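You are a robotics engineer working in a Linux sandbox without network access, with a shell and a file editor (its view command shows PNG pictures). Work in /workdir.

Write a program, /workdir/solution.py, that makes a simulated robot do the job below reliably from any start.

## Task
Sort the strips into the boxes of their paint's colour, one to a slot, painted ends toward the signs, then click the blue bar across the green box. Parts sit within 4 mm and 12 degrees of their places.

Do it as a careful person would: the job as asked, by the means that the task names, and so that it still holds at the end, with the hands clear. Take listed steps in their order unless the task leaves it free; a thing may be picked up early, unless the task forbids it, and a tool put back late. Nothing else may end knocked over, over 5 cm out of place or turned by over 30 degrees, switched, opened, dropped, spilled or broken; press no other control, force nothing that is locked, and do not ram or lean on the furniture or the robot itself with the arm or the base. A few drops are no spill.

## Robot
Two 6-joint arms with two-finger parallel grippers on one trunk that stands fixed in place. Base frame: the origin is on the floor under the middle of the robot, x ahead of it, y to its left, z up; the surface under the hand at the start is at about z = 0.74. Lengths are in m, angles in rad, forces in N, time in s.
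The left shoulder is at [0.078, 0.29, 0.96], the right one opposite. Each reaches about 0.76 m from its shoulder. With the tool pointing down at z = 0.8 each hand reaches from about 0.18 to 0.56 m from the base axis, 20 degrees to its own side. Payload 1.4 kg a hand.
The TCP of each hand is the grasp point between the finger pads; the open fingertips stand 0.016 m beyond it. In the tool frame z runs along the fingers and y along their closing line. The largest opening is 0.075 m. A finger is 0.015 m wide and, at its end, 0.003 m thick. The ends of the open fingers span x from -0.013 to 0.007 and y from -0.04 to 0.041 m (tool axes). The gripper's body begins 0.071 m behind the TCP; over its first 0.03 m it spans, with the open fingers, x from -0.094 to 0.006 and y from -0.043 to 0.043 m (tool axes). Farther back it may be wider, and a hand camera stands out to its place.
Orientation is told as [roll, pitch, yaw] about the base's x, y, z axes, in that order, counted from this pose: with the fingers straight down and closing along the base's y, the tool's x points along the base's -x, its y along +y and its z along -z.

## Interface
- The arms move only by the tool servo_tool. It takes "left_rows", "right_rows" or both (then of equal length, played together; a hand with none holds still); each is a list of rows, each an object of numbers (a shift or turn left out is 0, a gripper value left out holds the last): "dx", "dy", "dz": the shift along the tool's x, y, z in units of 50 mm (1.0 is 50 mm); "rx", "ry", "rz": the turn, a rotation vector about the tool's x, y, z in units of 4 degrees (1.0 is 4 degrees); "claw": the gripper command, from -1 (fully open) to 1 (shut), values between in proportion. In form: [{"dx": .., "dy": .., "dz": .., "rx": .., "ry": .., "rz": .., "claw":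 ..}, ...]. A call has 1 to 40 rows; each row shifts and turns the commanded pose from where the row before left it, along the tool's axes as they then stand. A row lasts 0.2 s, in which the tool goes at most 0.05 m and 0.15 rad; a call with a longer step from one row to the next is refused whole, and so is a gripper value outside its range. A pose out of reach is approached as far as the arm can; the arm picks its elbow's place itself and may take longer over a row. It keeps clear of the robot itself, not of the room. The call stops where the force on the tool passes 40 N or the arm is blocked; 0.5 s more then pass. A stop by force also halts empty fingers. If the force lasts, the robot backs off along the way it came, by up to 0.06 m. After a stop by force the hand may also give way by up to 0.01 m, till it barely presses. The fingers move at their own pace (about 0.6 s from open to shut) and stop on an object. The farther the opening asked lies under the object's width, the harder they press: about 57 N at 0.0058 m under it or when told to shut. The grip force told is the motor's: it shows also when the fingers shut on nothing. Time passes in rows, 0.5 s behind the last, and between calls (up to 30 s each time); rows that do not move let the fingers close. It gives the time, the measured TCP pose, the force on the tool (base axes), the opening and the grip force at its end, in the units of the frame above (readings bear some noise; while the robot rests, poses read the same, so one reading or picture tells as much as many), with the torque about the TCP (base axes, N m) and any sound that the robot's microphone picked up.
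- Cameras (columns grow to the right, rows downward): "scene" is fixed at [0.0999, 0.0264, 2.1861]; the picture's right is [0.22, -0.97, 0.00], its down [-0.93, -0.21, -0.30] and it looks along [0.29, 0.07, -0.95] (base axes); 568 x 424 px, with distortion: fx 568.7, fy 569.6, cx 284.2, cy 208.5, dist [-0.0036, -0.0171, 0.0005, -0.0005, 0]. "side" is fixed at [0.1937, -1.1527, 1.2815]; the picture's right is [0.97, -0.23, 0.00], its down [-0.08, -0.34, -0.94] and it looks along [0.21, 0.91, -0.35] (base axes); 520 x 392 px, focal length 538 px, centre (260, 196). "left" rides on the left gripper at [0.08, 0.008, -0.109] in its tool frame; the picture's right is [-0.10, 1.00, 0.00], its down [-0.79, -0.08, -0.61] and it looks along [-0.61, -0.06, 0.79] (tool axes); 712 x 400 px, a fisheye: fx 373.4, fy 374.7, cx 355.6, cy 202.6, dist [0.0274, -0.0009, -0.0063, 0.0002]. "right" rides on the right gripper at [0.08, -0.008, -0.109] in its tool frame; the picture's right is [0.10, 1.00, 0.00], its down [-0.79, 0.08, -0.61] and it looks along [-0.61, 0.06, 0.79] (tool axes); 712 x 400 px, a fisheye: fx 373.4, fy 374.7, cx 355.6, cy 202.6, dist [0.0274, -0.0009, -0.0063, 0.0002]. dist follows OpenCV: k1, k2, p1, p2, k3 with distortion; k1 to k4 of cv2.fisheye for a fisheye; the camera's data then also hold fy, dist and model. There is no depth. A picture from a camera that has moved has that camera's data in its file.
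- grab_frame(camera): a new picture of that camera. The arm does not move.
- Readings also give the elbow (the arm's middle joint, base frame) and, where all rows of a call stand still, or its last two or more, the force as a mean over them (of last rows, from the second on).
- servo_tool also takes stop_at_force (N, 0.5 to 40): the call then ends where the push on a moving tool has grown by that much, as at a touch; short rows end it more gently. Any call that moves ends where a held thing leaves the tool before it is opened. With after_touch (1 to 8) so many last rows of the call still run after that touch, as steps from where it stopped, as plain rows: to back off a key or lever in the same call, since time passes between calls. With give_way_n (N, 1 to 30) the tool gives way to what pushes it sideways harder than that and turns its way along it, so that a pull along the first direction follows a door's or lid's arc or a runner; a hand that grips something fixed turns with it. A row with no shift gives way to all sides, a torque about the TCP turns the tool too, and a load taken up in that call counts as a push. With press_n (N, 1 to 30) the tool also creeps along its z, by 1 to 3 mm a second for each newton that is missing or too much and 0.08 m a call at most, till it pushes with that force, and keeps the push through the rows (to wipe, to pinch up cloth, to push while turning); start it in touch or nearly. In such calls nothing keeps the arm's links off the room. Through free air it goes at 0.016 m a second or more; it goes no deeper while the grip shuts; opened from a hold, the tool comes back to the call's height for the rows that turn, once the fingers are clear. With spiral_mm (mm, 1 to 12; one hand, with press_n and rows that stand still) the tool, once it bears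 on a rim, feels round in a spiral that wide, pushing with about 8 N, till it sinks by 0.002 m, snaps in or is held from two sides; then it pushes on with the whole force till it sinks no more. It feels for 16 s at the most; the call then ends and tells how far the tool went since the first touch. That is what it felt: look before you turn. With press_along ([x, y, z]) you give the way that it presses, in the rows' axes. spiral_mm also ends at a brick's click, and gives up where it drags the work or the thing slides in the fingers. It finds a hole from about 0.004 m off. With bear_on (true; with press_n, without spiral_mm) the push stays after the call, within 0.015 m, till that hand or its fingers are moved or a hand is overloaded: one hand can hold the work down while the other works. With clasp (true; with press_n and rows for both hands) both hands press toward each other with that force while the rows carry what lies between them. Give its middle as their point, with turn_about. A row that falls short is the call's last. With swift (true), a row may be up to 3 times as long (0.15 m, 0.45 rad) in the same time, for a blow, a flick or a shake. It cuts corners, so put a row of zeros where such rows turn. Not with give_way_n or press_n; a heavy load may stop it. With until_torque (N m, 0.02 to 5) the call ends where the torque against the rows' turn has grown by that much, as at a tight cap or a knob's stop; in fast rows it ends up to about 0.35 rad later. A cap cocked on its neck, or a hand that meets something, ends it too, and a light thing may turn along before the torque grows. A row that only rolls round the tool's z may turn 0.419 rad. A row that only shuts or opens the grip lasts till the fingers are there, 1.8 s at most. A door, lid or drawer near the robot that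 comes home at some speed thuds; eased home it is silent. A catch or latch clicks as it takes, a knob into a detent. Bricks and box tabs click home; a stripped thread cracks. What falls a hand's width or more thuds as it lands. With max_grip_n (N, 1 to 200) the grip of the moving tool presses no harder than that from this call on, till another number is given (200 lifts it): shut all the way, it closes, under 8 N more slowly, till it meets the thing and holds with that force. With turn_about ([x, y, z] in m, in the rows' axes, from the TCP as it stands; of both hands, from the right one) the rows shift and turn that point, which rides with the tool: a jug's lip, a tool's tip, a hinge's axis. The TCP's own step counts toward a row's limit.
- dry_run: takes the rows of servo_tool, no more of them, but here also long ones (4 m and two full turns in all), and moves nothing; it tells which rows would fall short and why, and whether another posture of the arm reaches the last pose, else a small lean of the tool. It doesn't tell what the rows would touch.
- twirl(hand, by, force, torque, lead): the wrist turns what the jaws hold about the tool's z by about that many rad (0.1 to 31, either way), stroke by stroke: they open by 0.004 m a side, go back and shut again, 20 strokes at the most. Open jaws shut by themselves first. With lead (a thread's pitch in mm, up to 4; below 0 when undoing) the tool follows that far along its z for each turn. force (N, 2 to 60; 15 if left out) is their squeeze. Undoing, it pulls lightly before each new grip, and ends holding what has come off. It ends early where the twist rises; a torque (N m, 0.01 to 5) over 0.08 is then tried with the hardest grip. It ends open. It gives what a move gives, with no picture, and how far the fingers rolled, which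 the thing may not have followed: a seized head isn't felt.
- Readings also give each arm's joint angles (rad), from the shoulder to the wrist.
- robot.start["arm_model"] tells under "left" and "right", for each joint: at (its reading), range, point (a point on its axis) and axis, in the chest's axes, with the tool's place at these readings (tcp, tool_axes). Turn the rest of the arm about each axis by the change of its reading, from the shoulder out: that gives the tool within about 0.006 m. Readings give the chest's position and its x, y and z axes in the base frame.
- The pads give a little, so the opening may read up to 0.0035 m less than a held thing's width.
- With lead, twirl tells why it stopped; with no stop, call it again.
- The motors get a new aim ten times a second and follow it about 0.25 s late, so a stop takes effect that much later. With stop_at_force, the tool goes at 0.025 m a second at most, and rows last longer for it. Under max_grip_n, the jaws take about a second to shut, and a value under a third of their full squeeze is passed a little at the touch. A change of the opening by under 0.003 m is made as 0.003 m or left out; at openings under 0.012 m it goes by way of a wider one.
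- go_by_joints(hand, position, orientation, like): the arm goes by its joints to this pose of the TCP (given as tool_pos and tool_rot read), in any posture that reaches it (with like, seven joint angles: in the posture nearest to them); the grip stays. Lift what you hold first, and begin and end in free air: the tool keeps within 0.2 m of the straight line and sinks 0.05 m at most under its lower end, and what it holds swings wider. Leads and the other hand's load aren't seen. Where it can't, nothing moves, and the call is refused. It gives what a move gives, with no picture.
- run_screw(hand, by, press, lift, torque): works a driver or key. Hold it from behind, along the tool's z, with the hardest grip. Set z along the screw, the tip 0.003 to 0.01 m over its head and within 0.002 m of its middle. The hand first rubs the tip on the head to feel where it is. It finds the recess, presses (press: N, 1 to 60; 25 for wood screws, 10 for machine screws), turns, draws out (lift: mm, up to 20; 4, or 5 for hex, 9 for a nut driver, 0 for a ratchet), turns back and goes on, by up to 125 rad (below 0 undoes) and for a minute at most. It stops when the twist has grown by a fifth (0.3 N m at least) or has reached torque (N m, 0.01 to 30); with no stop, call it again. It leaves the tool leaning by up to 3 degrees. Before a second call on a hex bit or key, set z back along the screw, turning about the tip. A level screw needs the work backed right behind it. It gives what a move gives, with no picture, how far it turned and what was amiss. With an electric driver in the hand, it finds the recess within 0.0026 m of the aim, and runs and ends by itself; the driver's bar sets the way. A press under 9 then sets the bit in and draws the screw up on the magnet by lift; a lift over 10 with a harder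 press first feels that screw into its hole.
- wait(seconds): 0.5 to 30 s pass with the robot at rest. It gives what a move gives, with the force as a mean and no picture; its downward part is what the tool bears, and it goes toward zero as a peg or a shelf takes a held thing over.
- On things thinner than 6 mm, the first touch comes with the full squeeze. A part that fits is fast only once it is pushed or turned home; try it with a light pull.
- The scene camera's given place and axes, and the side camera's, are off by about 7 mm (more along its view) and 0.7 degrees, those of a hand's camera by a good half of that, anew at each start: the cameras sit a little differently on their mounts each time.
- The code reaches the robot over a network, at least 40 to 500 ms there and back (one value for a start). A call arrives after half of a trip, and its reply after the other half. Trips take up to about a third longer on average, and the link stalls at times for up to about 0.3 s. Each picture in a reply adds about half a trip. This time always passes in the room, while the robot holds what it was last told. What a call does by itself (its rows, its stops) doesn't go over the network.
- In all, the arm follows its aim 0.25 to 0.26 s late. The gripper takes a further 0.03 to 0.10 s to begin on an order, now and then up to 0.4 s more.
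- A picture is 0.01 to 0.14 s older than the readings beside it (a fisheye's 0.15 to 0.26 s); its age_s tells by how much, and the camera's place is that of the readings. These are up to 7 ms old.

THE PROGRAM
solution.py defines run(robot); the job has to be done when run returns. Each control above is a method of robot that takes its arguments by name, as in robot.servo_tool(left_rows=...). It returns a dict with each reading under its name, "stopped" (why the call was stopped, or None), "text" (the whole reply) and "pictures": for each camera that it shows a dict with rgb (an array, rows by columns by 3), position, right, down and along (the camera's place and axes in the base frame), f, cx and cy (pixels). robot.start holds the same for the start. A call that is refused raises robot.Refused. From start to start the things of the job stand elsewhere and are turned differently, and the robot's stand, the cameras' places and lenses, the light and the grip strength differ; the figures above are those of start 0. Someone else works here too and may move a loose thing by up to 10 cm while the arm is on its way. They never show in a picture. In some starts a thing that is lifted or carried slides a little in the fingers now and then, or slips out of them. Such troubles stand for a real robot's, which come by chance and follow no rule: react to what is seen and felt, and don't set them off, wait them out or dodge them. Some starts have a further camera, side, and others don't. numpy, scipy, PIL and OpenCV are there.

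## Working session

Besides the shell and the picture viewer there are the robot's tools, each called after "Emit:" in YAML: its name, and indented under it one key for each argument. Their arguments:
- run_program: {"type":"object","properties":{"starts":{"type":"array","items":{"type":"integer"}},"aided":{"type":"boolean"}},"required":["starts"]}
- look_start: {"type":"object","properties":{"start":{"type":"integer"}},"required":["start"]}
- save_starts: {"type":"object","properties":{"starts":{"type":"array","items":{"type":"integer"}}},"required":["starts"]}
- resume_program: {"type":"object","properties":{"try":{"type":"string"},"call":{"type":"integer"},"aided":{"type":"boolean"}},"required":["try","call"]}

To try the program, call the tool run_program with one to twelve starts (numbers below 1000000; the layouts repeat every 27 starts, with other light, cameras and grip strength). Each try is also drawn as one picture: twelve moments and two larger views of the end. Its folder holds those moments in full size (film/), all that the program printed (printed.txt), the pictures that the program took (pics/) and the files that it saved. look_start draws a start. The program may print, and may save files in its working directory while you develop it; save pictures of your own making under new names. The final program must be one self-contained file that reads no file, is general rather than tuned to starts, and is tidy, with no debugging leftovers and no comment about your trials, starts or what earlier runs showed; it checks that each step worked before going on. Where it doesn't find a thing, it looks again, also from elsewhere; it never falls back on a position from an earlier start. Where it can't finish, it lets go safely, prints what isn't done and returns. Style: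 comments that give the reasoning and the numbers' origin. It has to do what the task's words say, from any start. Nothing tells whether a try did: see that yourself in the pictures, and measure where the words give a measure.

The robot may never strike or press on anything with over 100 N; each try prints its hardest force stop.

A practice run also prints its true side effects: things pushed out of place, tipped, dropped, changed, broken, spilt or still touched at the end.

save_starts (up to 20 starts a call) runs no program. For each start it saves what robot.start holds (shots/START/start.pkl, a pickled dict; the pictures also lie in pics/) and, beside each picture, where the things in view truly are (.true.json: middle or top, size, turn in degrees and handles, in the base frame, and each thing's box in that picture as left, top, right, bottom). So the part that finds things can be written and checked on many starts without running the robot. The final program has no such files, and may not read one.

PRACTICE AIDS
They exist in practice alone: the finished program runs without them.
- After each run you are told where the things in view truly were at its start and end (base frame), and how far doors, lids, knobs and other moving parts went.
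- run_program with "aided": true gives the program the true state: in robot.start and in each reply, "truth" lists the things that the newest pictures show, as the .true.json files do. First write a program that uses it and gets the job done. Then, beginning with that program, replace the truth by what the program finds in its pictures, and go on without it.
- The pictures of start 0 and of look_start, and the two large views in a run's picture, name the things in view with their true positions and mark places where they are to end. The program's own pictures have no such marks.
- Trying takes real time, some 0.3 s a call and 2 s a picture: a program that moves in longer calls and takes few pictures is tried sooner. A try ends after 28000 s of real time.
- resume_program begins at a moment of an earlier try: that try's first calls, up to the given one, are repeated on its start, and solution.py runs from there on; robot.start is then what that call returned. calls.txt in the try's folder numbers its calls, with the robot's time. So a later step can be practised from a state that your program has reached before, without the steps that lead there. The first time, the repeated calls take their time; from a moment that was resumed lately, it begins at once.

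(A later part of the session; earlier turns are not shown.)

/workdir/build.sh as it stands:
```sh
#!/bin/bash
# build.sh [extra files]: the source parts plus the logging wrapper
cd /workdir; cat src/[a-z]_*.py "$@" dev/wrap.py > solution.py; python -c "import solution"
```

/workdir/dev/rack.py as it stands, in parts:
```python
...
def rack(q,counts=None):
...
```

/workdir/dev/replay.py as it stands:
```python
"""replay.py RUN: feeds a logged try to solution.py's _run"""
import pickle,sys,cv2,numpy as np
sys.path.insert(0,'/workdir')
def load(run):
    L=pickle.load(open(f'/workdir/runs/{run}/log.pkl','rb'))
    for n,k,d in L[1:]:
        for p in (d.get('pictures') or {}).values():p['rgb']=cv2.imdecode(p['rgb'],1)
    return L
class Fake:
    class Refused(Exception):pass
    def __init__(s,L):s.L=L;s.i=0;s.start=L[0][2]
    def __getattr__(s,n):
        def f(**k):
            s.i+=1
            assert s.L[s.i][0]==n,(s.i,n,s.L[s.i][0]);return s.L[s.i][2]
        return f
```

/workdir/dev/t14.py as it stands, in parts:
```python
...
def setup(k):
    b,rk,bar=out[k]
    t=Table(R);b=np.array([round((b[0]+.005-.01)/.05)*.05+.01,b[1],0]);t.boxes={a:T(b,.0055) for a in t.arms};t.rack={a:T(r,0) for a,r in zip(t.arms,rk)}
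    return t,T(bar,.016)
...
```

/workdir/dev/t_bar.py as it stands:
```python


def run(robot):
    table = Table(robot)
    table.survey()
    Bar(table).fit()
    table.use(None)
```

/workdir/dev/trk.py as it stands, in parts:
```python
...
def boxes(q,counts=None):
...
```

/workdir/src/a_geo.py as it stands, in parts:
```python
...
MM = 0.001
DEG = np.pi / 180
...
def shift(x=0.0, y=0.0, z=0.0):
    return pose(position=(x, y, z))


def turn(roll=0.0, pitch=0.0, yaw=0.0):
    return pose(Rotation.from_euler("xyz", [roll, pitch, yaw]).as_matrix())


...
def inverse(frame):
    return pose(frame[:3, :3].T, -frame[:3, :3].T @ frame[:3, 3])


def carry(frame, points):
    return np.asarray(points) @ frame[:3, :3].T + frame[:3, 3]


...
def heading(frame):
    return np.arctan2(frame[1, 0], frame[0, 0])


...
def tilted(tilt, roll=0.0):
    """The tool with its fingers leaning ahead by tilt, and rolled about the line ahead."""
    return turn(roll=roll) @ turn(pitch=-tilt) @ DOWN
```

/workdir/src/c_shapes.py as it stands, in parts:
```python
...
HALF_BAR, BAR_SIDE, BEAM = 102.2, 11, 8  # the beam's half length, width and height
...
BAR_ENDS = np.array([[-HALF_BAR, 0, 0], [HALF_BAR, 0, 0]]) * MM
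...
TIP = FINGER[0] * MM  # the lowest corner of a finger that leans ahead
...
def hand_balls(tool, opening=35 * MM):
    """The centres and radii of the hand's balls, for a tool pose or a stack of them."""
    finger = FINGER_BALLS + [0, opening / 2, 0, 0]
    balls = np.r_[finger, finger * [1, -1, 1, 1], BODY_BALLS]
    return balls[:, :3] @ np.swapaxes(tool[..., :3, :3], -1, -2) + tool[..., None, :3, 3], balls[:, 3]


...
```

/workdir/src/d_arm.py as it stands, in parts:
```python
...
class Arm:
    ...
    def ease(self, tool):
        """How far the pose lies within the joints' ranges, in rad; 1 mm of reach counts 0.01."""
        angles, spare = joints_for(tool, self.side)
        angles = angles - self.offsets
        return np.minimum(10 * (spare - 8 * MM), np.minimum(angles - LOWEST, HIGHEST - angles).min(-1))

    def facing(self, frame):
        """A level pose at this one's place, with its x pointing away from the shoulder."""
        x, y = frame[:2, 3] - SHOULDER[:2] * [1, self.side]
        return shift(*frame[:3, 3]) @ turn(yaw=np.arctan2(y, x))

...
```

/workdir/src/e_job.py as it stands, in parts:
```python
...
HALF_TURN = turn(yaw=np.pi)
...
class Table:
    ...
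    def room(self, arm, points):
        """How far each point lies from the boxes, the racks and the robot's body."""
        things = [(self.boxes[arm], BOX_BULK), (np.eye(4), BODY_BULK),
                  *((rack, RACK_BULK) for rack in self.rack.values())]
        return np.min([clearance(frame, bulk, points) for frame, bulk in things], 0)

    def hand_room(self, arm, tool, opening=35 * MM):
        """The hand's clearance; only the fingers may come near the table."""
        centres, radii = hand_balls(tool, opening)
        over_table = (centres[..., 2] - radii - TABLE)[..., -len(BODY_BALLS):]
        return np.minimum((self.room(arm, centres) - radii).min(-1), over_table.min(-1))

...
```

```bash
cd /workdir; cat src/f_strips.py; cat dev/wrap.py
```

```text
# ---------------------------------------------------------------------------------- the strips

GRIP_OPENING = 14 * MM  # in a comb the neighbours stand 21 mm away, and a finger is 7 mm thick


def strip_grip(tilt):
    """The fingertips reach to 1 mm above the strip's lower edge, between its middle and the near
    comb: from there the camera has the near end in view."""
    return hold(32 * MM, 5 * MM, tilt)


class Strips:
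    def __init__(self, table):
        self.table = table

    def sort(self):
        """In the order of the instruction board.  Strips that face the wrong way come last in each
        rack: they get the inner slots, where the other arm may be the better one."""
        waiting = self.table.waiting
        for colour, arm, ahead in product(BOXES, self.table.arms, (True, False)):
            for slot in [y for y, paint in waiting[arm].items() if paint == (colour, ahead)]:
                self.sort_one(arm, slot)

    def sort_one(self, arm, rack_slot):
        table = self.table
        colour, ahead = table.waiting[arm][rack_slot]
        slot = max((y for y in BOX_SLOTS[colour] if y not in table.placed), key=lambda y: y * arm.side)
        tilts = {other: least_tilt(other, table.boxes[other] @ shift(0, slot * MM, (RIM + 12) * MM))
                 for other in table.arms}
        # Passing a strip over is worth 14 degrees of tilt, unless it has to be put down anyway.
        placer = min(tilts, key=lambda other: tilts[other] + (other is not arm) * (14 if ahead else 1) * DEG)
        if tilts[placer] > MOST_TILT:
            raise Trouble(f"a {colour} slot is out of reach")
        note('=====', arm.name, colour, ahead, slot, placer.name, tilts[placer] / DEG)
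        ready = ahead and placer is arm
        self.pick(arm, rack_slot, tilts[placer] if ready else LEAST_TILT)
        for _ in range(5):
            try:
                if not ready:
                    self.regrasp(arm, placer, strip_grip(tilts[placer]))
                self.place(placer, slot)
                table.placed[slot] = colour
                return
            except Trouble as trouble:
                note('TROUBLE', repr(trouble))
                arm, ready = table.working, False
                if arm.held is None:
                    raise
                table.back_off()
        raise Trouble(f"a {colour} strip does not go into its slot")

    def pick(self, arm, slot, tilt):
        """Take a strip out of the arm's rack."""
        table = self.table
        paint = table.waiting[arm][slot]
        in_rack = shift(0, slot * MM, RACK_SEAT * MM)
        facing = np.eye(4) if paint[1] else HALF_TURN

        def see(view, _):
            shape = rack_shape(table.waiting[arm])
            rack, share = best_in_row(view, shape, fit(view, shape, table.rack[arm], spread(4, 0.8)))
            note('rack', share, to_step(inverse(table.rack[arm]) @ rack) * 1000)
            moved = np.linalg.norm((rack - table.rack[arm])[:3, 3]) > 8 * MM
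            if share < (0.88 if moved else 0.6):
                raise Moved("the rack is not where it was")
            table.rack[arm] = rack
            return rack @ in_rack

        for _ in range(4):
            strip = table.rack[arm] @ in_rack
            grip = strip_grip(min(max(tilt, least_tilt(arm, strip)), MOST_TILT))
            try:
                strip, view = table.reach_for(arm, strip, grip, see, GRIP_OPENING, 20 * MM)
                self.take(arm, strip @ facing, view)
                break
            except Trouble as trouble:
                note('TROUBLE', repr(trouble))
                arm.grip(GRIP_OPENING)
                table.find_rack(arm)
        else:
            raise Trouble(f"a {paint[0]} strip cannot be taken from its rack")
        del table.waiting[arm][slot]

    def take(self, arm, strip, view):
        """Shut the fingers on the strip that this view shows between them."""
        offset, plainness = near_end(view, strip)
        note('end', offset * 1000, plainness)
        if plainness > 0.18 and (inverse(strip) @ arm.tool)[0, 3] < 0:
            strip = strip @ shift(offset)
        arm.held = inverse(arm.tool) @ strip
        arm.grip(0)

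    def lift(self, arm):
        arm.move(raised(arm.tool, 15 * MM), speed=0.05, rest=0)

    def regrasp(self, arm, taker, grip):
        """Stand the strip on the table and take it anew: this turns it round, passes it to the
        other arm, or mends a grip that has slid."""
        table, shape = self.table, strip_shape(ends=True)
        self.lift(arm)
        first = table.put_down(arm, table.free_place(arm, taker, grip, STRIP_HEIGHT / 2 * MM))

        def see(view, guess):
            strip, share = best_of(fit(view, shape, guess @ shift(y=aside * MM), spread([7, 4, 1], [0.1, 1, 2]))
                                   for aside in (0, -9, 9))
            note('standing', share, to_step(inverse(first) @ strip) * 1000)
            if share < 0.7:
                raise Moved("the strip does not stand where it was put")
            return strip

        strip, _ = table.reach_for(taker, first, raised(grip, 4 * MM), see, 30 * MM, 18 * MM)
        # Seen from above, a lone strip's height is uncertain.  Fingertips on the table settle it,
        # and its near end then tells where it stands lengthwise.
        if not taker.press(4):
            raise Trouble("the table is not felt")
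        view = taker.look()
        for _ in range(3):
            strip = strip @ shift(z=carry(inverse(strip) @ taker.tool, TIP)[2] + STRIP_HEIGHT / 2 * MM)
            strip = strip @ shift(near_end(view, strip, 14)[0])
            strip, share = refine(view, shape, strip, strip, spread([1, 2, 0.05], [0.1, 1, 1]))
            note('touched', share, to_step(inverse(first) @ strip) * 1000)
        self.take(taker, strip, view)

    def see_held(self, arm, view):
        """Correct the held strip's pose: it twists a little as the pads take it.

        The camera looks along the strip, so it can't tell a slide from a swing between the pads.
        Both move the near end in the picture, though.
        """
        guess = arm.tool @ arm.held
        strip, share = fit(view, strip_shape(), guess, spread([0.01, 1, 0.01], [0.01, 0.01, 0.8]))
        offset, plainness = near_end(view, strip)
        note('held', share, to_step(inverse(guess) @ strip)[[1, 5]] * 1000, offset * 1000, plainness)
        if share < 0.4 or (abs(offset) > 1.3 * MM and plainness > 0.18):
            raise Trouble("the strip has moved in the fingers")
        arm.held = inverse(arm.tool) @ strip

    def place(self, arm, slot):
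        """Put the held strip into a slot.

        The box is only 4 mm longer than the strip.  So the near end, which the camera sees, dips
        in first, well clear of its wall; then the strip draws back to that wall, which leaves the
        same room for the far end.
        """
        table = self.table

        def at(x, height, slope=3.5 * DEG):
            """The tool with the lower corner of the strip's near end at this height."""
            corner = shift(-HALF_STRIP * MM, 0, -STRIP_HEIGHT / 2 * MM)
            return (table.boxes[arm] @ shift((x - HALF_STRIP) * MM, slot * MM, height * MM)
                    @ turn(pitch=-slope) @ inverse(corner) @ inverse(arm.held))

        def look():
            view = arm.look()
            table.see_boxes(arm, view)
            self.see_held(arm, view)

        def miss(*where):
            return arm.miss(at(*where), carry(arm.held, COMBS), table.boxes[arm])

        self.lift(arm)
        arm.travel(at(-25, 72), rest=0)
        arm.move(at(-4, RIM + 10), speed=0.07)
        for _ in range(3):
            look()
            arm.move(at(2.3, RIM + 4), speed=0.04)
            arm.settle(at(2.3, RIM + 4), carry(arm.held, COMBS), np.array([1.2, 2, 2]) * MM)
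            arm.move(at(2.3, RIM - 4), at(-1.5, RIM - 6), speed=0.025, free=False)
            for _ in range(6):
                look()
                off = miss(-1.5, RIM - 6)
                note('steer', off.ravel() * 1000, arm.force)
                if (abs(off[:, 1]) < 1 * MM).all() and off[0, 0] < 1.2 * MM:
                    break
                arm.move(at(-1.5, RIM - 6), speed=0.03, free=arm.force[2] < 3)
            arm.move(at(-1.5, RIM - 14), at(-1, BOX_SEAT - 6.5, 0), speed=0.02, free=False)
            table.see_boxes(arm, arm.look())
            off = miss(-1, BOX_SEAT - 6, 0)
            note('seat', off.ravel() * 1000, arm.force)
            if off[0, 2] < 3 * MM:
                return self.release(arm, slot)
            arm.move(raised(arm.tool, 10 * MM), at(0, RIM + 8), speed=0.04)
        raise Trouble("the strip does not go in")

    def release(self, arm, slot):
        """Let go and look from aside; a strip that is not down in both combs is taken again."""
        arm.relax()
        tool, held, arm.held = arm.tool, arm.held, None
        arm.grip(GRIP_OPENING - 2 * MM)
        arm.move(raised(tool, 25 * MM), speed=0.05, rest=0)
        arm.move(shift(0, 0.04 * arm.side, 50 * MM) @ tool, speed=0.1)
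        view = arm.look()
        seat = self.table.see_boxes(arm, view) @ shift(0, slot * MM, BOX_SEAT * MM)
        share = Crossings(view, strip_shape(), seat, 3).share(1.5)
        note('seated', share)
        if share < 0.75:
            arm.move(raised(tool, 30 * MM), tool, speed=0.04, free=False)
            arm.held = held
            arm.grip(0)
            raise Trouble("the strip is not seated")


def least_tilt(arm, strip):
    """Leaning the fingers ahead lengthens the arm's reach."""
    for tilt in np.arange(LEAST_TILT, MOST_TILT, 2 * DEG):
        if arm.ease(strip @ strip_grip(tilt)) > 0:
            return tilt
    return np.inf


# ---- development wrapper
import pickle as _pk, traceback as _tb
np.set_printoptions(precision=4, suppress=True, linewidth=200)
_LOG = []
_TXT = []
def note(*a):
    _TXT.append('[%d %.0f] ' % (_Proxy.npic, _Proxy.time) + ' '.join(str(np.round(x, 2)) if isinstance(x, (np.ndarray, float, np.floating)) else str(x) for x in a))
class _Proxy:
    npic = 0; time = 0
    def __init__(s, r):
        s._r = r; s.start = r.start; s.Refused = r.Refused; _LOG.append(('start', {}, r.start))
    def __getattr__(s, n):
        f = getattr(s._r, n)
        def g(**k):
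            r = f(**k); d = dict(r)
            if d.get('pictures'):
                _Proxy.npic += 1
                d['pictures'] = {c: dict(p, rgb=cv2.imencode('.png', p['rgb'])[1]) for c, p in d['pictures'].items()}
            _Proxy.time = r.get('time', _Proxy.time)
            if r.get('stopped') or 'out of reach' in r.get('text', ''): note('STOP', r.get('stopped'), [l for l in r['text'].split('\n') if 'reach' in l])
            for key in r:
                if 'sound' in key or 'hear' in key: note('SOUND', key, r[key])
            if n == 'servo_tool':
                extra = [l for l in r['text'].split('\n') if not l.startswith(('left_', 'right_', 'time', 'chest')) and 'joints allow' not in l]
                if extra: note('TEXT', str(extra)[:300])
            _LOG.append((n, k, d)); return r
        return g
_FITS = []
_fit, _see_bar = fit, see_bar
def _keep(view, rows, guess, doubt, r):
    _FITS.append(dict(pic=_Proxy.npic, camera=view.camera, blind=np.packbits(view.blind), screens=view.screens, rows=rows, guess=guess, doubt=doubt, frame=r[0], share=r[1])); return r
def fit(view, shape, guess, doubt):
    r = _fit(view, shape, guess, doubt)
    return r if len(shape.rows) == _BAR_ROWS else _keep(view, len(shape.rows), guess, doubt, r)
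_BAR_ROWS = len(bar_shape().rows)
def see_bar(view, guess, doubt):
    return _keep(view, _BAR_ROWS, guess, doubt, _see_bar(view, guess, doubt))
_run = run
def run(robot):
    try:
        _run(_Proxy(robot))
    except BaseException:
        note(_tb.format_exc()); print(_tb.format_exc()[-600:])
    finally:
        open('notes.txt', 'w').write('\n'.join(_TXT) + '\n'); _pk.dump(_LOG, open('log.pkl', 'wb')); _pk.dump(_FITS, open('fits.pkl', 'wb'))
```

```bash
cd /workdir; cat src/g_bar.py; cat dev/t14.py; cat dev/har.py; cat dev/n.sh
```

```text
# ---------------------------------------------------------------------------------- the bar

BAR_OPENING = 35 * MM  # 4 mm to each side of the beam's diagonal


def bar_grip(back, tilt, roll=0.0):
    """The fingertips go 6 mm past the beam's middle, or until the lower one is 1 mm above the
    table."""
    lower = BAR_OPENING / 2 + 2.5 * MM
    depth = min(6 * MM, ((BAR_MIDDLE - 1) * MM - lower * abs(np.sin(roll))) / np.cos(roll))
    return hold(back, depth, tilt, roll)


def trailed(bar, way, steps):
    """The bar's poses as its -x end is drawn along in such steps; the other end trails."""
    near, far = carry(bar, BAR_ENDS)
    for _ in range(steps):
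        near = near + way
        along = (far - near) / np.linalg.norm(far - near)
        far = near + 2 * HALF_BAR * MM * along
        yield shift(*(near + far) / 2) @ turn(yaw=np.arctan2(along[1], along[0]))


def see_bar(view, guess, doubt):
    """Find the bar with all else blacked out.  That blurs its outline by a pixel, which is 5 mm
    in range, so the picture itself has the last word."""
    bar, blue_share = fit(view.only_blue(), bar_shape(), guess, doubt)
    bar, share = refine(view, bar_shape(), bar, guess, doubt, (3, 2, 2))
    note('bar', blue_share, share, to_step(inverse(guess) @ bar) * 1000, bar[:3, 3] * 1000)
    return bar, min(blue_share, share)


class Bar:
    def __init__(self, table):
        self.table = table
        self.failed = []  # the tool's poses in fetches that did not work out
        back, tilt, roll = np.array(list(product((30, 45, 60, 70, 80, 88), (4, 12, 20, 26, 30, 33, 36, 39),
                                                 range(-42, 43, 3)))).T
        self.grips = np.array(list(map(bar_grip, back * MM, tilt * DEG, roll * DEG)))
        self.hovers = np.array([withdrawn(np.eye(4), grip, 20 * MM) for grip in self.grips])
        self.costs = abs(roll) + back / 8 + abs(tilt - 20) / 3
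        self.dbg = np.c_[back, tilt, roll]

    def fit(self):
        """A bar that can't be gripped as its notches demand is first brought to a better place."""
        table = self.table
        placer, grip, roll = self.plan_place()
        for _ in range(14):
            try:
                arm = table.working
                if arm is not None and arm.held is not None:
                    table.put_down(arm, table.free_place(arm, placer, grip, BAR_MIDDLE * MM))
                bar = self.find()
                for facing in (bar, bar @ HALF_TURN):
                    tool = facing @ grip
                    if placer.ease(tool) > 0 and table.hand_room(placer, tool) > 8 * MM:
                        self.take(placer, facing, grip)
                        snaps = placer.snaps
                        self.lay(placer, roll)
                        return self.click(placer, snaps)
                self.bring_nearer(bar)
            except Trouble as trouble:
                note('TROUBLE', repr(trouble))
                table.back_off()
        raise Trouble("the bar does not get into its place")

    def find(self):
        """From above, for the signs hide it from a hand.  It stands on the table or on a box."""
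        table, yaws = self.table, np.arange(0, 180, 2) * DEG
        for view in (view for arm in table.arms for view in table.overviews(arm)):
            for on_box, height in ((False, BAR_MIDDLE), (True, BOX_FOOT + BAR_SEAT + 4)):
                bar, score = spot(view, BAR_PATCHES, height, yaws, (0.15, 0.95, -0.7, 0.8))
                note('spot', bar[:3, 3] * 1000, heading(bar) / DEG, score)
                if (table.room(table.arms[0], bar[:3, 3]) < 0) == on_box:
                    bar, share = see_bar(view, raised(bar, height * MM), spread([5, 5, 0.1], [0.01, 0.01, 3]))
                    if share > 0.55:
                        return bar
        raise Trouble("the bar is not found")

    def best_grip(self, arm, bar):
        """The cost of the best grip from the bar's -x end, and that grip.

        The cost counts degrees of roll; 1 mm of room short of 14 adds 8, 1 mm of reach short of 5
        adds 4.  Under 60 is good, over 110 the hand would rub on a sign.
        """
        ease = arm.ease(bar @ self.grips)
        near = np.flatnonzero(ease > -0.03)
        if not len(near):
            return np.inf, None
        tools = bar @ self.grips[near]
        room = self.table.hand_room(arm, np.stack([tools, bar @ self.hovers[near]])).min(0)
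        costs = self.costs[near] + 8 * (14 - room / MM).clip(0) + 400 * (0.05 - ease[near]).clip(0)
        for failed in self.failed:
            costs += 30 * (abs(tools - failed).max((1, 2)) < 0.12)
        self.why = (arm.name, self.dbg[near[costs.argmin()]], round(room[costs.argmin()] * 1000), round(ease[near[costs.argmin()]], 2))
        return costs.min(), self.grips[near[costs.argmin()]]

    def best_drag(self, arm, bar):
        """The cost of the best way to draw the bar along by its -x end, and the tool's path.

        A shut fingertip on its top reaches 50 mm farther than a grip and needs less room.  Drawn
        more than 25 degrees off its length, the bar might tip over.
        """
        table, best = self.table, (np.inf, None)
        touch = arm.facing(bar @ shift((14 - HALF_BAR) * MM, 0, BEAM * MM))
        tools = np.array([touch @ turn(yaw=aside * DEG) @ tilted(lean * DEG) @ turn(yaw=spin * DEG) @ shift(*-TIP)
                          for aside, lean, spin in product((-30, -15, 0, 15, 30), range(8, 62, 3), range(-90, 91, 30))])
        tools = tools[arm.ease(tools) > -0.03]
        for veer in np.arange(-24, 25, 12) * DEG if len(tools) else ():
            way = (bar @ turn(yaw=veer))[:3, 0] * -20 * MM
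            paths = np.array([shift(*step * way) @ tools for step in range(13)])
            ease, room = arm.ease(paths), table.hand_room(arm, paths, 0)
            risks = np.maximum.accumulate(np.where((ease > -0.03) & (room > 4 * MM), 4 * (16 - room / MM).clip(0) + 200 * (0.1 - ease).clip(0), np.inf))
            for step, end in enumerate(trailed(bar, way, 12), 1):
                if table.room(arm, carry(end, np.linspace(*BAR_ENDS, 9))).min() < 18 * MM:
                    break
                if step % 2 == 0 and risks[step].min() < np.inf:
                    # Where no grip is in sight yet, it helps to come nearer to the shoulder.
                    far = np.linalg.norm(carry(end, BAR_ENDS[0]) - SHOULDER * [1, arm.side, 1])
                    cost = min(self.best_grip(arm, end)[0], far / MM - 500) + risks[step].min() + step
                    if cost < best[0]:
                        best = (cost, paths[:step + 1, risks[step].argmin()])
                        self.why_drag = (arm.name, round(veer / DEG), step * 20, round(risks[step].min()), round(room[:step + 1, risks[step].argmin()].min() * 1000), self.why, np.round(best[1][0][:3, 2], 2))
        return best

    def bring_nearer(self, bar):
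        """Take the bar up if there is a good grip, else drag it toward a place that has one."""
        ways = list(product(self.table.arms, (bar, bar @ HALF_TURN)))
        cost, grip, arm, facing = min(((*self.best_grip(*way), *way) for way in ways), key=lambda plan: plan[0])
        self.best_grip(arm, facing)
        note('plan', cost, self.why if grip is not None else None)
        if cost > 60:
            drag_cost, path, *way = min(((*self.best_drag(*way), *way) for way in ways), key=lambda plan: plan[0])
            self.best_drag(*way)
            note('drag plan', drag_cost, self.why_drag if path is not None else None)
            if drag_cost < cost - 10:
                return self.drag(*way, path)
        if cost > 130:
            raise Trouble("the bar lies out of reach")
        self.fetch(arm, facing, grip)

    def see_lying(self, arm, view, found, last):
        """Where a sign hides the bar, the last look has to do."""
        view.screens = [(self.table.boxes[arm], BOX_BULK + np.array([[-2], [2]]) * MM)]
        if len(bar_shape().seen(view, last)) < 50:
            return last
        bar, share = see_bar(view, found, spread([3, 5, 2], [0.01, 0.6, 2]))
        if share < 0.55:
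            raise Moved("the bar is not where it was")
        return bar

    def drag(self, arm, found, path):
        self.table.use(arm)
        arm.travel(raised(path[0], 25 * MM), opening=0)
        bar = found
        for height in (14, 6, 3):
            bar = self.see_lying(arm, arm.look(), found, bar)
            arm.move(raised(shift(*(bar - found)[:3, 3]) @ path[0], height * MM), speed=0.04)
        if not arm.press(5):
            raise Trouble("the bar is not felt")
        off = arm.tool[:3, 3] - path[0][:3, 3] - [0, 0, 3 * MM]
        note('drag off', off * 1000)
        for goal in path[1:]:
            arm.move(shift(*off) @ goal, speed=0.04, free=False, rest=1)
            note('dragging', (arm.tool - goal)[:3, 3] * 1000, arm.force)
        arm.look()
        arm.move(raised(arm.tool, 15 * MM), speed=0.04, rest=0)

    def fetch(self, arm, bar, grip):
        try:
            self.take(arm, bar, grip)
        except Trouble as trouble:
            if not isinstance(trouble, Moved):
                self.failed.append(bar @ grip)
            raise
        # Nearer the shoulder, and with no sign in the way, the camera shows how it is held.
        arm.travel(arm.facing(arm.tool) @ shift(-0.13, 0, 0.08) @ inverse(arm.facing(arm.tool)) @ arm.tool)
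        self.see_held(arm, arm.look(), spread([4, 2, 2], [4, 2, 2]))

    def take(self, arm, found, grip):
        """Take the bar from the table.  A rolled hand holds the beam by two opposite edges, which
        lie so low that the lower finger has to feel for the table."""
        def see(view, last):
            return self.see_lying(arm, view, found, last)

        bar, _ = self.table.reach_for(arm, found, raised(grip, 3 * MM), see, BAR_OPENING, 20 * MM)
        if abs(grip[2, 1]) > np.sin(15 * DEG):
            arm.press(5, 14 * MM, (bar @ grip - withdrawn(bar, grip, 1))[:3, 3])
            bar = see(arm.look(), bar)
        # If the upper finger misses its edge, the lower one only nudges the bar by 4 mm.
        arm.grip(18.5 * MM, rest=4)
        note('shut', arm.opening * 1000, arm.reply[arm.name + '_grasp_force'])
        if arm.opening < 20 * MM:
            arm.grip(BAR_OPENING)
            raise Trouble("the fingers have missed the bar")
        arm.held = inverse(arm.tool) @ bar
        arm.held[1, 3] = 0  # the fingers centre it
        arm.grip(0)
        arm.move(raised(arm.tool, 15 * MM), speed=0.05, rest=0)

    def see_held(self, arm, view, doubt):
        guess = arm.tool @ arm.held
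        if arm.opening < 22.5 * MM:  # the beam lies flat against the pads
            guess = guess @ turn(roll=np.arcsin(arm.held[1, 2]) * np.sign(arm.held[1, 1]))
        for widen in (1, 4):
            bar, share = see_bar(view, guess, widen * doubt)
            if share > 0.6:
                arm.held = inverse(arm.tool) @ bar
                return
        raise Trouble("the bar has moved in the fingers")

    def seat(self, arm):
        return self.table.boxes[arm] @ shift(z=BAR_SEAT * MM) @ turn(yaw=-arm.side * np.pi / 2)

    def plan_place(self):
        """The arm, grip and roll with which the bar reaches its notches most nearly level."""
        options = []
        for arm, back, tilt, roll in product(self.table.arms, (40, 55, 70), (22, 30, 36), range(-24, 25, 2)):
            tool = self.seat(arm) @ turn(roll * DEG) @ bar_grip(back * MM, tilt * DEG)
            ease = min(arm.ease(tool), arm.ease(raised(tool, 0.02)))
            if ease > 0.03:
                cost = abs(roll) + back / 15 + tilt / 8 - arm.side - 10 * min(ease, 0.3)
                options.append((cost, arm, back, tilt, roll, ease))
        if not options:
            raise Trouble("the notches are out of reach")
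        _, arm, back, tilt, roll, ease = min(options, key=lambda option: option[0])
        note('place plan', arm.name, back, tilt, roll, ease)
        return arm, bar_grip(back * MM, tilt * DEG), roll * DEG

    def lay(self, arm, roll):
        """Lay the bar into the green box's notches.

        Its legs straddle the box with 2 mm of play.  So the near leg goes down first, clear of its
        wall, and is brought up against it.  The notches leave as little: a bar that has landed
        on the rim drops into them when the loosened fingers stroke it from side to side.
        """
        def at(x, height, slope=5 * DEG):
            """The tool with the bar's near end this far along and above its seat."""
            end = shift(-HALF_BAR * MM)
            return (self.seat(arm) @ shift(x * MM, 0, height * MM) @ end @ turn(roll, -slope)
                    @ inverse(end) @ inverse(arm.held))

        def look():
            view = arm.look()
            self.see_held(arm, view, spread([2, 1, 1], [2, 1, 1]))
            view.hide_blue()
            self.table.see_boxes(arm, view)
            note('off', (carry(inverse(self.seat(arm)) @ arm.tool @ arm.held, BAR_ENDS) - BAR_ENDS).ravel() / MM, arm.force)

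        arm.travel(at(0, 45), rest=0)
        for height in (28, 20):
            arm.move(at(-2, height + 2), speed=0.05)
            look()
        arm.move(at(-2, 19), speed=0.04)
        arm.settle(at(-2, 19), carry(arm.held, BAR_ENDS), np.array([1.3, 2, 3]) * MM, self.seat(arm))
        arm.move(at(-2, 1), at(4.5, 1), at(4, 0, 0), speed=0.02, free=False)
        look()
        arm.relax()
        level, arm.held = at(1, 3, 0), None
        arm.grip(28 * MM)
        across = self.seat(arm)[:3, 1] * 5.5 * MM
        arm.move(shift(*across) @ level, shift(*-across) @ level, level, speed=0.02, free=False)
        arm.grip(BAR_OPENING)
        arm.move(raised(arm.tool, 30 * MM), speed=0.05, rest=0)

    def click(self, arm, snaps):
        """Press the bar's middle with the shut fingertips until it snaps, which takes 12 N."""
        def above(height):
            top = arm.facing(raised(self.seat(arm), (BEAM + height) * MM))
            return top @ tilted(tilt) @ shift(*-TIP)

        def look():
            """How far the bar's ends lie from their seats."""
            view = arm.look()
            plain = copy(view)
            plain.blind = view.blind.copy()
            plain.hide_blue()
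            self.table.see_boxes(arm, plain)
            bar, share = see_bar(view, self.seat(arm), spread([1.5, 2, 3], [3, 1.5, 0.7]))
            off = carry(inverse(self.seat(arm)) @ bar, BAR_ENDS) - BAR_ENDS
            note('lies', off.ravel() / MM)
            if share < 0.55 or abs(off).max() > 4 * MM:
                raise Trouble("the bar does not lie in its notches")

        for tilt in np.arange(20, 46, 2) * DEG:
            if arm.ease(above(0)) > 0.1:
                break
        arm.travel(above(60), opening=0)
        look()
        for _ in range(3):
            if arm.snaps == snaps:
                arm.move(above(8), speed=0.05)
                arm.settle(above(6), [TIP], 2 * MM)
                arm.press(26, 32 * MM, step=2 * MM)
                arm.relax()
                arm.move(above(60), speed=0.08)
                look()
        if arm.snaps == snaps:
            raise Trouble("the bar does not snap in")
from har import *
import time
out=pickle.load(open('lay4.pkl','rb'))
class R:start=pickle.load(open('../shots/0/start.pkl','rb'))
T=lambda p,z:shift(p[0],p[1],TABLE+z)@turn(yaw=p[2])
def setup(k):
    b,rk,bar=out[k]
    t=Table(R);b=np.array([round((b[0]+.005-.01)/.05)*.05+.01,b[1],0]);t.boxes={a:T(b,.0055) for a in t.arms};t.rack={a:T(r,0) for a,r in zip(t.arms,rk)}
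    return t,T(bar,.016)
if __name__=='__main__':
  B=Bar(None);B.drag=B.fetch=lambda *a:None
  for k,mv in [(k,(0,0)) for k in out]+[(19,(.03,-.057)),(23,(.05,-.08))]:
    B.table,bar=setup(k);S._TXT.clear();t0=time.time()
    try:B.bring_nearer(shift(*mv)@bar)
    except Trouble as e:print(e)
    print(k,[x.split('] ',1)[1].replace('np.float64','').replace('array','').replace('  ',' ') for x in S._TXT],round(time.time()-t0,1))
"""pictures of a logged try with calibrated arms"""
import sys,re;sys.path+=['/workdir','/workdir/dev']
from replay import *
import solution as S
from solution import *
def notes(run):
    N={}
    for l in open(f'/workdir/runs/{run}/notes.txt'):
        m=re.match(r'\[(\d+) \d+\] (.*)',l)
        if m:N.setdefault(int(m[1]),[]).append(m[2])
    return N
def nums(s):return np.array([float(x) for x in re.findall(r'-?\d+\.?\d*(?:e-?\d+)?',s)])
class One:
    def __init__(s,d):s.d=d
    def grab_frame(s,**k):return s.d
def pictures(run):
    L=load(run);N=notes(run);f=Fake(L);arms={n:Arm(f,n) for n in('left','right')}
    for l in sum(N.values(),[]):
        if l.startswith('mount'):
            a=arms[l.split()[1]];a.mount=inverse(from_step(nums(l)[1:7]/1000))@a.mount
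        if l.startswith('joints'):
            v=nums(l)/1000;arms['left'].offsets=v[:6];arms['right'].offsets=v[6:12]
    k=0
    for n,kw,d in L[1:]:
        if n=='grab_frame':
            k+=1
            if kw['camera'] in arms:
                a=arms[kw['camera']];a.robot=One(d);yield k,a,a.look,N.get(k,[]),d
        elif n!='dry_run':
            for a in arms.values():
                if a.name+'_rows' in kw:
                    if kw[a.name+'_rows'][0].get('claw',1)<.5 and a.opening<.003:a.released=a.tool
                    a.read(d)
#!/bin/bash
# n.sh RUN from-pattern [exclude]
sed -n "/$2/,\$p" /workdir/runs/$1/notes.txt | grep -v '^  ' | grep -Ev "${3:-^$}" | tr -s ' ' | sed 's/np.float64//g; s/\[ /[/g' | cut -c1-170
```

```bash
cd /workdir; ls shots | head -40; ls shots/10 shots/10/pics; ls runs | tail -20; ./build.sh dev/t_bar.py; cd dev; python t14.py
```

```text
0
1
10
11
12
13
14
15
16
17
18
19
2
20
21
22
23
24
25
26
3
4
5
6
7
8
9
shots/10:
pics
start.pkl

shots/10/pics:
000_left.json
000_left.png
000_left.true.json
000_right.json
000_right.png
000_right.true.json
000_scene.json
000_scene.png
000_scene.true.json
000_side.json
000_side.png
000_side.true.json
010_start5
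011_start0
011_start10
011_start3
011_start5
012_start3
013_start1
013_start19
013_start3
014_start0
014_start10
014_start19
014_start23
014_start3
014_start5
015_start0
015_start10
015_start19
015_start23
015_start5
0 ["plan 14.96 ('left', ([45, 30, -6]), 14, (0.1))"] 0.1
1 ["plan 101.21 ('left', ([ 70, 26, -42]), 8, (0.04))", "drag plan 205.33 ('left', 24, 40, 42, 6, ('left', ([ 30, 26, -42]), 1, (0.02)), ([ 0.66, 0.2 , -0.72]))"] 1.6
2 ["plan 36.75 ('left', ([30, 20, 33]), 60, (0.1))"] 0.0
3 ["plan 30.75 ('left', ([30, 20, 27]), 35, (0.09))"] 0.1
4 ["plan 105.33 ('left', ([80, 33, 12]), 5, (0.04))", "drag plan 27.62 ('left', -12, 80, 0, 17, ('left', ([45, 20, 18]), 15, (0.13)), ([ 0.4 , -0.27, -0.87]))"] 4.8
5 ["plan 42.75 ('left', ([30, 20, 39]), 53, (0.08))"] 0.0
6 ["plan 23.33 ('left', ([88, 30, -9]), 15, (0.07))"] 0.1
7 ["plan 15.33 ('left', ([80, 36, 0]), 18, (0.08))"] 0.0
8 ["plan 20.75 ('left', ([ 70, 20, -12]), 17, (0.06))"] 0.1
9 ["plan 24.75 ('left', ([ 30, 20, -21]), 22, (0.13))"] 0.1
the bar lies out of reach
10 ["plan 212.44 ('right', ([ 60, 20, -36]), -7, (0.05))", 'drag plan inf None'] 1.3
11 ["plan 3.75 ('left', ([30, 20, 0]), 38, (0.37))"] 0.2
12 ["plan 5.75 ('left', ([30, 26, 0]), 30, (0.17))"] 0.2
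13 ["plan 19.33 ('left', ([80, 39, 3]), 26, (0.05))"] 0.1
14 ["plan 42.07 ('left', ([88, 39, 6]), 12, (0.04))"] 0.0
15 ["plan 42.19 ('left', ([ 45, 12, -33]), 22, (0.05))"] 0.0
16 ["plan 32.0 ('left', ([ 88, 20, -21]), 18, (0.08))"] 0.1
17 ["plan 18.75 ('left', ([30, 20, 15]), 66, (0.07))"] 0.1
18 ["plan 62.37 ('left', ([ 88, 30, -36]), 12, (0.05))", 'drag plan inf None'] 1.8
19 ["plan 180.2 ('left', ([30, 12, 33]), -3, (0.05))", "drag plan 35.8 ('left', 0, 120, 12, 13, ('left', ([45, 30, 9]), 17, (0.08)), ([ 0.45, -0.48, -0.75]))"] 4.9
20 ["plan 32.83 ('left', ([60, 33, 21]), 34, (0.05))"] 0.1
21 ["plan 40.31 ('left', ([ 88, 39, -21]), 27, (0.05))"] 0.0
22 ["plan 31.83 ('left', ([ 60, 30, -21]), 15, (0.06))"] 0.1
23 ["plan 49.5 ('left', ([60, 20, 42]), 19, (0.14))"] 0.0
24 ["plan 9.96 ('left', ([45, 33, 0]), 17, (0.07))"] 0.1
25 ["plan 39.08 ('left', ([ 70, 30, -27]), 14, (0.08))"] 0.0
26 ["plan 29.75 ('left', ([ 70, 20, -21]), 18, (0.08))"] 0.1
19 ["plan 67.69 ('right', ([ 88, 36, -36]), 13, (0.03))", "drag plan 39.75 ('right', -12, 120, 0, 16, ('right', ([ 30, 20, -30]), 15, (0.07)), ([ 0.62, 0.38, -0.68]))"] 3.4
the bar lies out of reach
23 ['plan inf None', 'drag plan inf None'] 0.2
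```

View /workdir/shots/10/pics/000_scene.png

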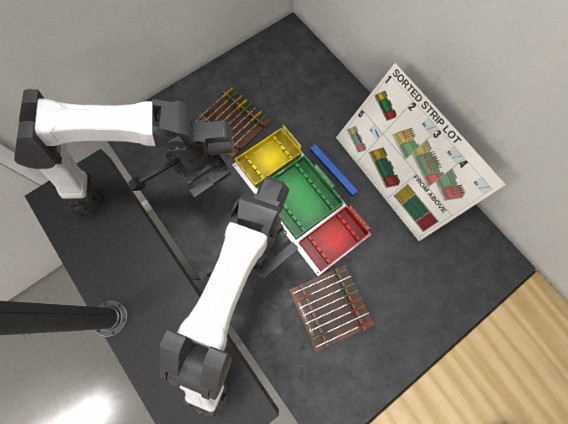

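View /workdir/shots/10/pics/000_side.png

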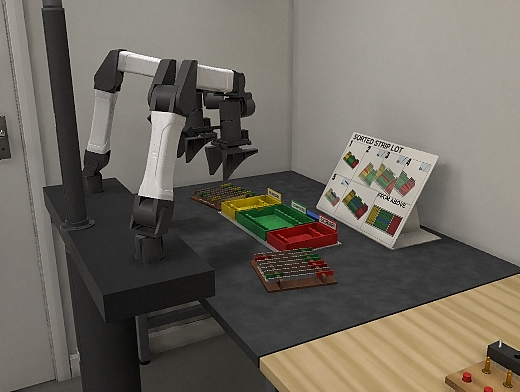

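```bash
cd /workdir/dev; cat > t28.py <<'E'
from t14 import *
for k in out:
    t,bar=setup(k)
    b=t.boxes[t.arms[0]]
    rel=inverse(b)@bar
    print(k,'boxes',np.round(b[:2,3]*1000),'bar',np.round(bar[:2,3]*1000),round(heading(bar)/DEG),'rel ends',np.round(carry(rel,BAR_ENDS)[:,:2]*1000).ravel(), 'racks',[np.round(r[:2,3]*1000) for r in t.rack.values()])
E
python t28.py
```

```text
0 boxes [510.  50.] bar [688. 300.] 42 rel ends [102. 182. 254. 318.] racks [array([476., 412.]), array([ 381., -282.])]
1 boxes [560. 150.] bar [787. 381.] 40 rel ends [149. 165. 305. 297.] racks [array([488., 510.]), array([ 559., -221.])]
2 boxes [510.  40.] bar [730. 346.] 111 rel ends [258. 211. 183. 401.] racks [array([420., 376.]), array([ 499., -318.])]
3 boxes [510. -50.] bar [692. 221.] 87 rel ends [177. 169. 187. 373.] racks [array([516., 298.]), array([ 476., -422.])]
4 boxes [510.  40.] bar [666. 172.] 100 rel ends [174.  31. 138. 232.] racks [array([508., 390.]), array([ 434., -320.])]
5 boxes [510. 100.] bar [726. 489.] 118 rel ends [264. 299. 168. 479.] racks [array([433., 477.]), array([ 503., -286.])]
6 boxes [510.  -7.] bar [740. 311.] 36 rel ends [147. 258. 312. 379.] racks [array([476., 353.]), array([ 505., -372.])]
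7 boxes [460. 106.] bar [767. 370.] 1 rel ends [204. 263. 409. 266.] racks [array([511., 471.]), array([ 425., -246.])]
8 boxes [510. 140.] bar [634. 515.] 84 rel ends [113. 273. 135. 477.] racks [array([473., 521.]), array([ 559., -229.])]
9 boxes [510.  90.] bar [661. 446.] 89 rel ends [149. 254. 153. 459.] racks [array([500., 454.]), array([ 515., -295.])]
10 boxes [560.   0.] bar [700. -16.] 90 rel ends [ 141. -118.  139.   86.] racks [array([543., 338.]), array([ 432., -322.])]
11 boxes [460. -11.] bar [596. 296.] 47 rel ends [ 66. 233. 206. 381.] racks [array([398., 309.]), array([ 437., -330.])]
12 boxes [560.  88.] bar [595. 586.] 21 rel ends [-60. 461. 131. 535.] racks [array([503., 421.]), array([ 435., -266.])]
13 boxes [510.  39.] bar [691. 438.] 142 rel ends [261. 336. 100. 462.] racks [array([474., 396.]), array([ 567., -348.])]
14 boxes [560.  38.] bar [776. 472.] 3 rel ends [114. 429. 318. 439.] racks [array([466., 385.]), array([ 583., -319.])]
15 boxes [510. -60.] bar [726. 212.] 60 rel ends [165. 184. 267. 361.] racks [array([481., 328.]), array([ 566., -419.])]
16 boxes [510.  -9.] bar [729. 297.] 51 rel ends [155. 226. 283. 386.] racks [array([423., 343.]), array([ 528., -383.])]
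17 boxes [510. -56.] bar [642. 264.] 88 rel ends [129. 217. 136. 422.] racks [array([432., 321.]), array([ 512., -406.])]
18 boxes [560. -11.] bar [784. 194.] 10 rel ends [123. 187. 324. 223.] racks [array([534., 338.]), array([ 446., -371.])]
19 boxes [510. -50.] bar [662.  35.] 100 rel ends [170. -16. 134. 186.] racks [array([503., 320.]), array([ 525., -422.])]
20 boxes [560. -10.] bar [728. 219.] 115 rel ends [211. 136. 126. 322.] racks [array([476., 314.]), array([ 482., -370.])]
21 boxes [510.  80.] bar [799. 396.] 17 rel ends [191. 286. 387. 346.] racks [array([495., 475.]), array([ 501., -264.])]
22 boxes [510.  89.] bar [738. 308.] 53 rel ends [166. 138. 290. 300.] racks [array([418., 467.]), array([ 512., -259.])]
23 boxes [610. -58.] bar [745. 156.] 89 rel ends [134. 112. 136. 316.] racks [array([571., 322.]), array([ 564., -412.])]
24 boxes [510. -10.] bar [706. 254.] 22 rel ends [101. 226. 291. 302.] racks [array([461., 334.]), array([ 580., -363.])]
25 boxes [560.  89.] bar [769. 336.] 33 rel ends [124. 191. 295. 304.] racks [array([534., 444.]), array([ 543., -298.])]
26 boxes [510.  88.] bar [720. 348.] 50 rel ends [144. 181. 275. 339.] racks [array([461., 443.]), array([ 474., -267.])]
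```

```bash
cd /workdir/dev; cat > t29.py <<'E'
from t14 import *
for k,mv in ((10,(0,0)),(23,(.05,-.08)),(18,(0,0))):
  t,bar0=setup(k);bar0=shift(*mv)@bar0
  for arm in t.arms:
    for bar in (bar0,bar0@HALF_TURN):
      for back in (14,):
        touch = arm.facing(bar @ shift((back - HALF_BAR) * MM, 0, BEAM * MM))
        P=np.array(list(product((-45,-30, -15, 0, 15, 30,45), range(8, 80, 3), range(-120, 121, 15))))
        tools = np.array([touch @ turn(yaw=aside * DEG) @ tilted(lean * DEG) @ turn(yaw=spin * DEG) @ shift(*-TIP) for aside, lean, spin in P])
        e=arm.ease(tools);r=t.hand_room(arm,tools,0)
        ok=e>-.03
        print(k,arm.name,np.round(touch[:2,3]*1000),ok.sum())
        if ok.any():
            for i in np.flatnonzero(ok)[np.argsort(-r[ok])[:3]]:
                c,rad=hand_balls(tools[i],0);rr=t.room(arm,c)-rad
                print('   ',P[i],round(e[i],3),round(r[i]*1000,1),rr.argmin())
E
python t29.py
```

```text
10 left [ 701. -104.] 116
    [-15  62  90] -0.015 -12.0 28
    [-15  65  75] -0.012 -14.9 28
    [ 15  62 -90] -0.015 -15.1 12
10 left [699.  72.] 1015
    [ 30  44 -45] 0.015 13.7 4
    [ 0 44 45] 0.018 11.6 23
    [ 30  41 -60] 0.023 11.3 11
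10 right [ 701. -104.] 1110
    [-15  44 -60] -0.02 12.4 11
    [-15  47 -45] 0.045 10.6 19
    [-15  47 -60] 0.079 9.9 5
10 right [699.  72.] 277
    [  0  59 -75] -0.026 -6.0 6
    [  0  62 -75] 0.032 -9.7 29
    [  0  59 -90] 0.025 -9.9 6
23 left [794. -12.] 0
23 left [796. 164.] 193
    [   0   59 -105] -0.013 8.9 37
    [   0   62 -105] 0.027 8.6 37
    [  0  62 -90] -0.015 6.4 40
23 right [794. -12.] 0
23 right [796. 164.] 0
18 left [697. 179.] 1370
    [-30  44 -90] -0.006 14.6 5
    [-30  47 -75] 0.021 14.4 19
    [-30  50 -75] 0.098 12.9 19
18 left [870. 209.] 0
18 right [697. 179.] 0
18 right [870. 209.] 0
```

Emit:
run_program:
  starts: [19,4]

```text
start 19: the program ran to its end; ended at 318 s after 148 calls; force stops 0; side effects: none; picture: runs/016_start19/film.png
truly, at the start (base frame, m): yellow-tipped strip middle [0.549, 0.382, 0.766], turned -126.0 degrees; green-tipped strip middle [0.536, 0.364, 0.766], turned -126.0 degrees; green-tipped strip middle [0.523, 0.347, 0.766], turned 54.0 degrees; yellow-tipped strip middle [0.509, 0.329, 0.766], turned -126.0 degrees; green-tipped strip middle [0.496, 0.311, 0.766], turned -126.0 degrees; yellow-tipped strip middle [0.483, 0.293, 0.766], turned 54.0 degrees; yellow-tipped strip middle [0.47, 0.276, 0.766], turned -126.0 degrees; green-tipped strip middle [0.457, 0.258, 0.766], turned -126.0 degrees; green-tipped strip middle [0.52, -0.345, 0.766], turned -86.0 degrees; red-tipped strip middle [0.521, -0.367, 0.766], turned 94.0 degrees; green-tipped strip middle [0.523, -0.389, 0.766], turned -86.0 degrees; green-tipped strip middle [0.524, -0.411, 0.766], turned -86.0 degrees; red-tipped strip middle [0.526, -0.433, 0.766], turned -86.0 degrees; red-tipped strip middle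 [0.527, -0.455, 0.766], turned -86.0 degrees; green-tipped strip middle [0.529, -0.477, 0.766], turned 94.0 degrees; red-tipped strip middle [0.53, -0.499, 0.766], turned -86.0 degrees
truly, at the end (base frame, m): yellow-tipped strip middle [0.549, 0.382, 0.766], turned -126.0 degrees; green-tipped strip middle [0.536, 0.364, 0.766], turned -126.0 degrees; green-tipped strip middle [0.523, 0.347, 0.766], turned 54.0 degrees; yellow-tipped strip middle [0.509, 0.329, 0.766], turned -126.0 degrees; green-tipped strip middle [0.496, 0.311, 0.766], turned -126.0 degrees; yellow-tipped strip middle [0.483, 0.293, 0.766], turned 54.0 degrees; yellow-tipped strip middle [0.47, 0.276, 0.766], turned -126.0 degrees; green-tipped strip middle [0.457, 0.258, 0.766], turned -126.0 degrees; green-tipped strip middle [0.52, -0.345, 0.766], turned -86.0 degrees; red-tipped strip middle [0.521, -0.367, 0.766], turned 94.0 degrees; green-tipped strip middle [0.523, -0.389, 0.766], turned -86.0 degrees; green-tipped strip middle [0.524, -0.411, 0.766], turned -86.0 degrees; red-tipped strip middle [0.526, -0.433, 0.766], turned -86.0 degrees; red-tipped strip middle [0.527, -0.455, 0.766], turned -86.0 degrees; green-tipped strip middle [0.529, -0.477, 0.766], turned 94.0 degrees; red-tipped strip middle [0.53, -0.499, 0.766], turned -86.0 degrees

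start 4: the program ran to its end; ended at 354 s after 217 calls; force stops 0; side effects: none; picture: runs/016_start4/film.png
truly, at the start (base frame, m): yellow-tipped strip middle [0.502, 0.466, 0.766], turned -85.0 degrees; green-tipped strip middle [0.504, 0.444, 0.766], turned -85.0 degrees; green-tipped strip middle [0.505, 0.423, 0.766], turned 95.0 degrees; yellow-tipped strip middle [0.507, 0.401, 0.766], turned -85.0 degrees; green-tipped strip middle [0.509, 0.379, 0.766], turned -85.0 degrees; yellow-tipped strip middle [0.511, 0.357, 0.766], turned 95.0 degrees; yellow-tipped strip middle [0.513, 0.335, 0.766], turned -85.0 degrees; green-tipped strip middle [0.515, 0.313, 0.766], turned -85.0 degrees; green-tipped strip middle [0.431, -0.243, 0.766], turned -88.0 degrees; red-tipped strip middle [0.431, -0.265, 0.766], turned 92.0 degrees; green-tipped strip middle [0.432, -0.287, 0.766], turned -88.0 degrees; green-tipped strip middle [0.433, -0.309, 0.766], turned -88.0 degrees; red-tipped strip middle [0.434, -0.331, 0.766], turned -88.0 degrees; red-tipped strip middle [0.435, -0.353, 0.766], turned -88.0 degrees; green-tipped strip middle [0.436, -0.375, 0.766], turned 92.0 degrees; red-tipped strip middle [0.437, -0.397, 0.766], turned -88.0 degrees
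truly, at the end (base frame, m): yellow-tipped strip middle [0.502, 0.466, 0.766], turned -85.0 degrees; green-tipped strip middle [0.504, 0.444, 0.766], turned -85.0 degrees; green-tipped strip middle [0.505, 0.423, 0.766], turned 95.0 degrees; yellow-tipped strip middle [0.507, 0.401, 0.766], turned -85.0 degrees; green-tipped strip middle [0.509, 0.379, 0.766], turned -85.0 degrees; yellow-tipped strip middle [0.511, 0.357, 0.766], turned 95.0 degrees; yellow-tipped strip middle [0.513, 0.335, 0.766], turned -85.0 degrees; green-tipped strip middle [0.515, 0.313, 0.766], turned -85.0 degrees; green-tipped strip middle [0.431, -0.243, 0.766], turned -88.0 degrees; red-tipped strip middle [0.431, -0.265, 0.766], turned 92.0 degrees; green-tipped strip middle [0.432, -0.287, 0.766], turned -88.0 degrees; green-tipped strip middle [0.433, -0.309, 0.766], turned -88.0 degrees; red-tipped strip middle [0.434, -0.331, 0.766], turned -88.0 degrees; red-tipped strip middle [0.435, -0.353, 0.766], turned -88.0 degrees; green-tipped strip middle [0.436, -0.375, 0.766], turned 92.0 degrees; red-tipped strip middle [0.437, -0.397, 0.766], turned -88.0 degrees
```

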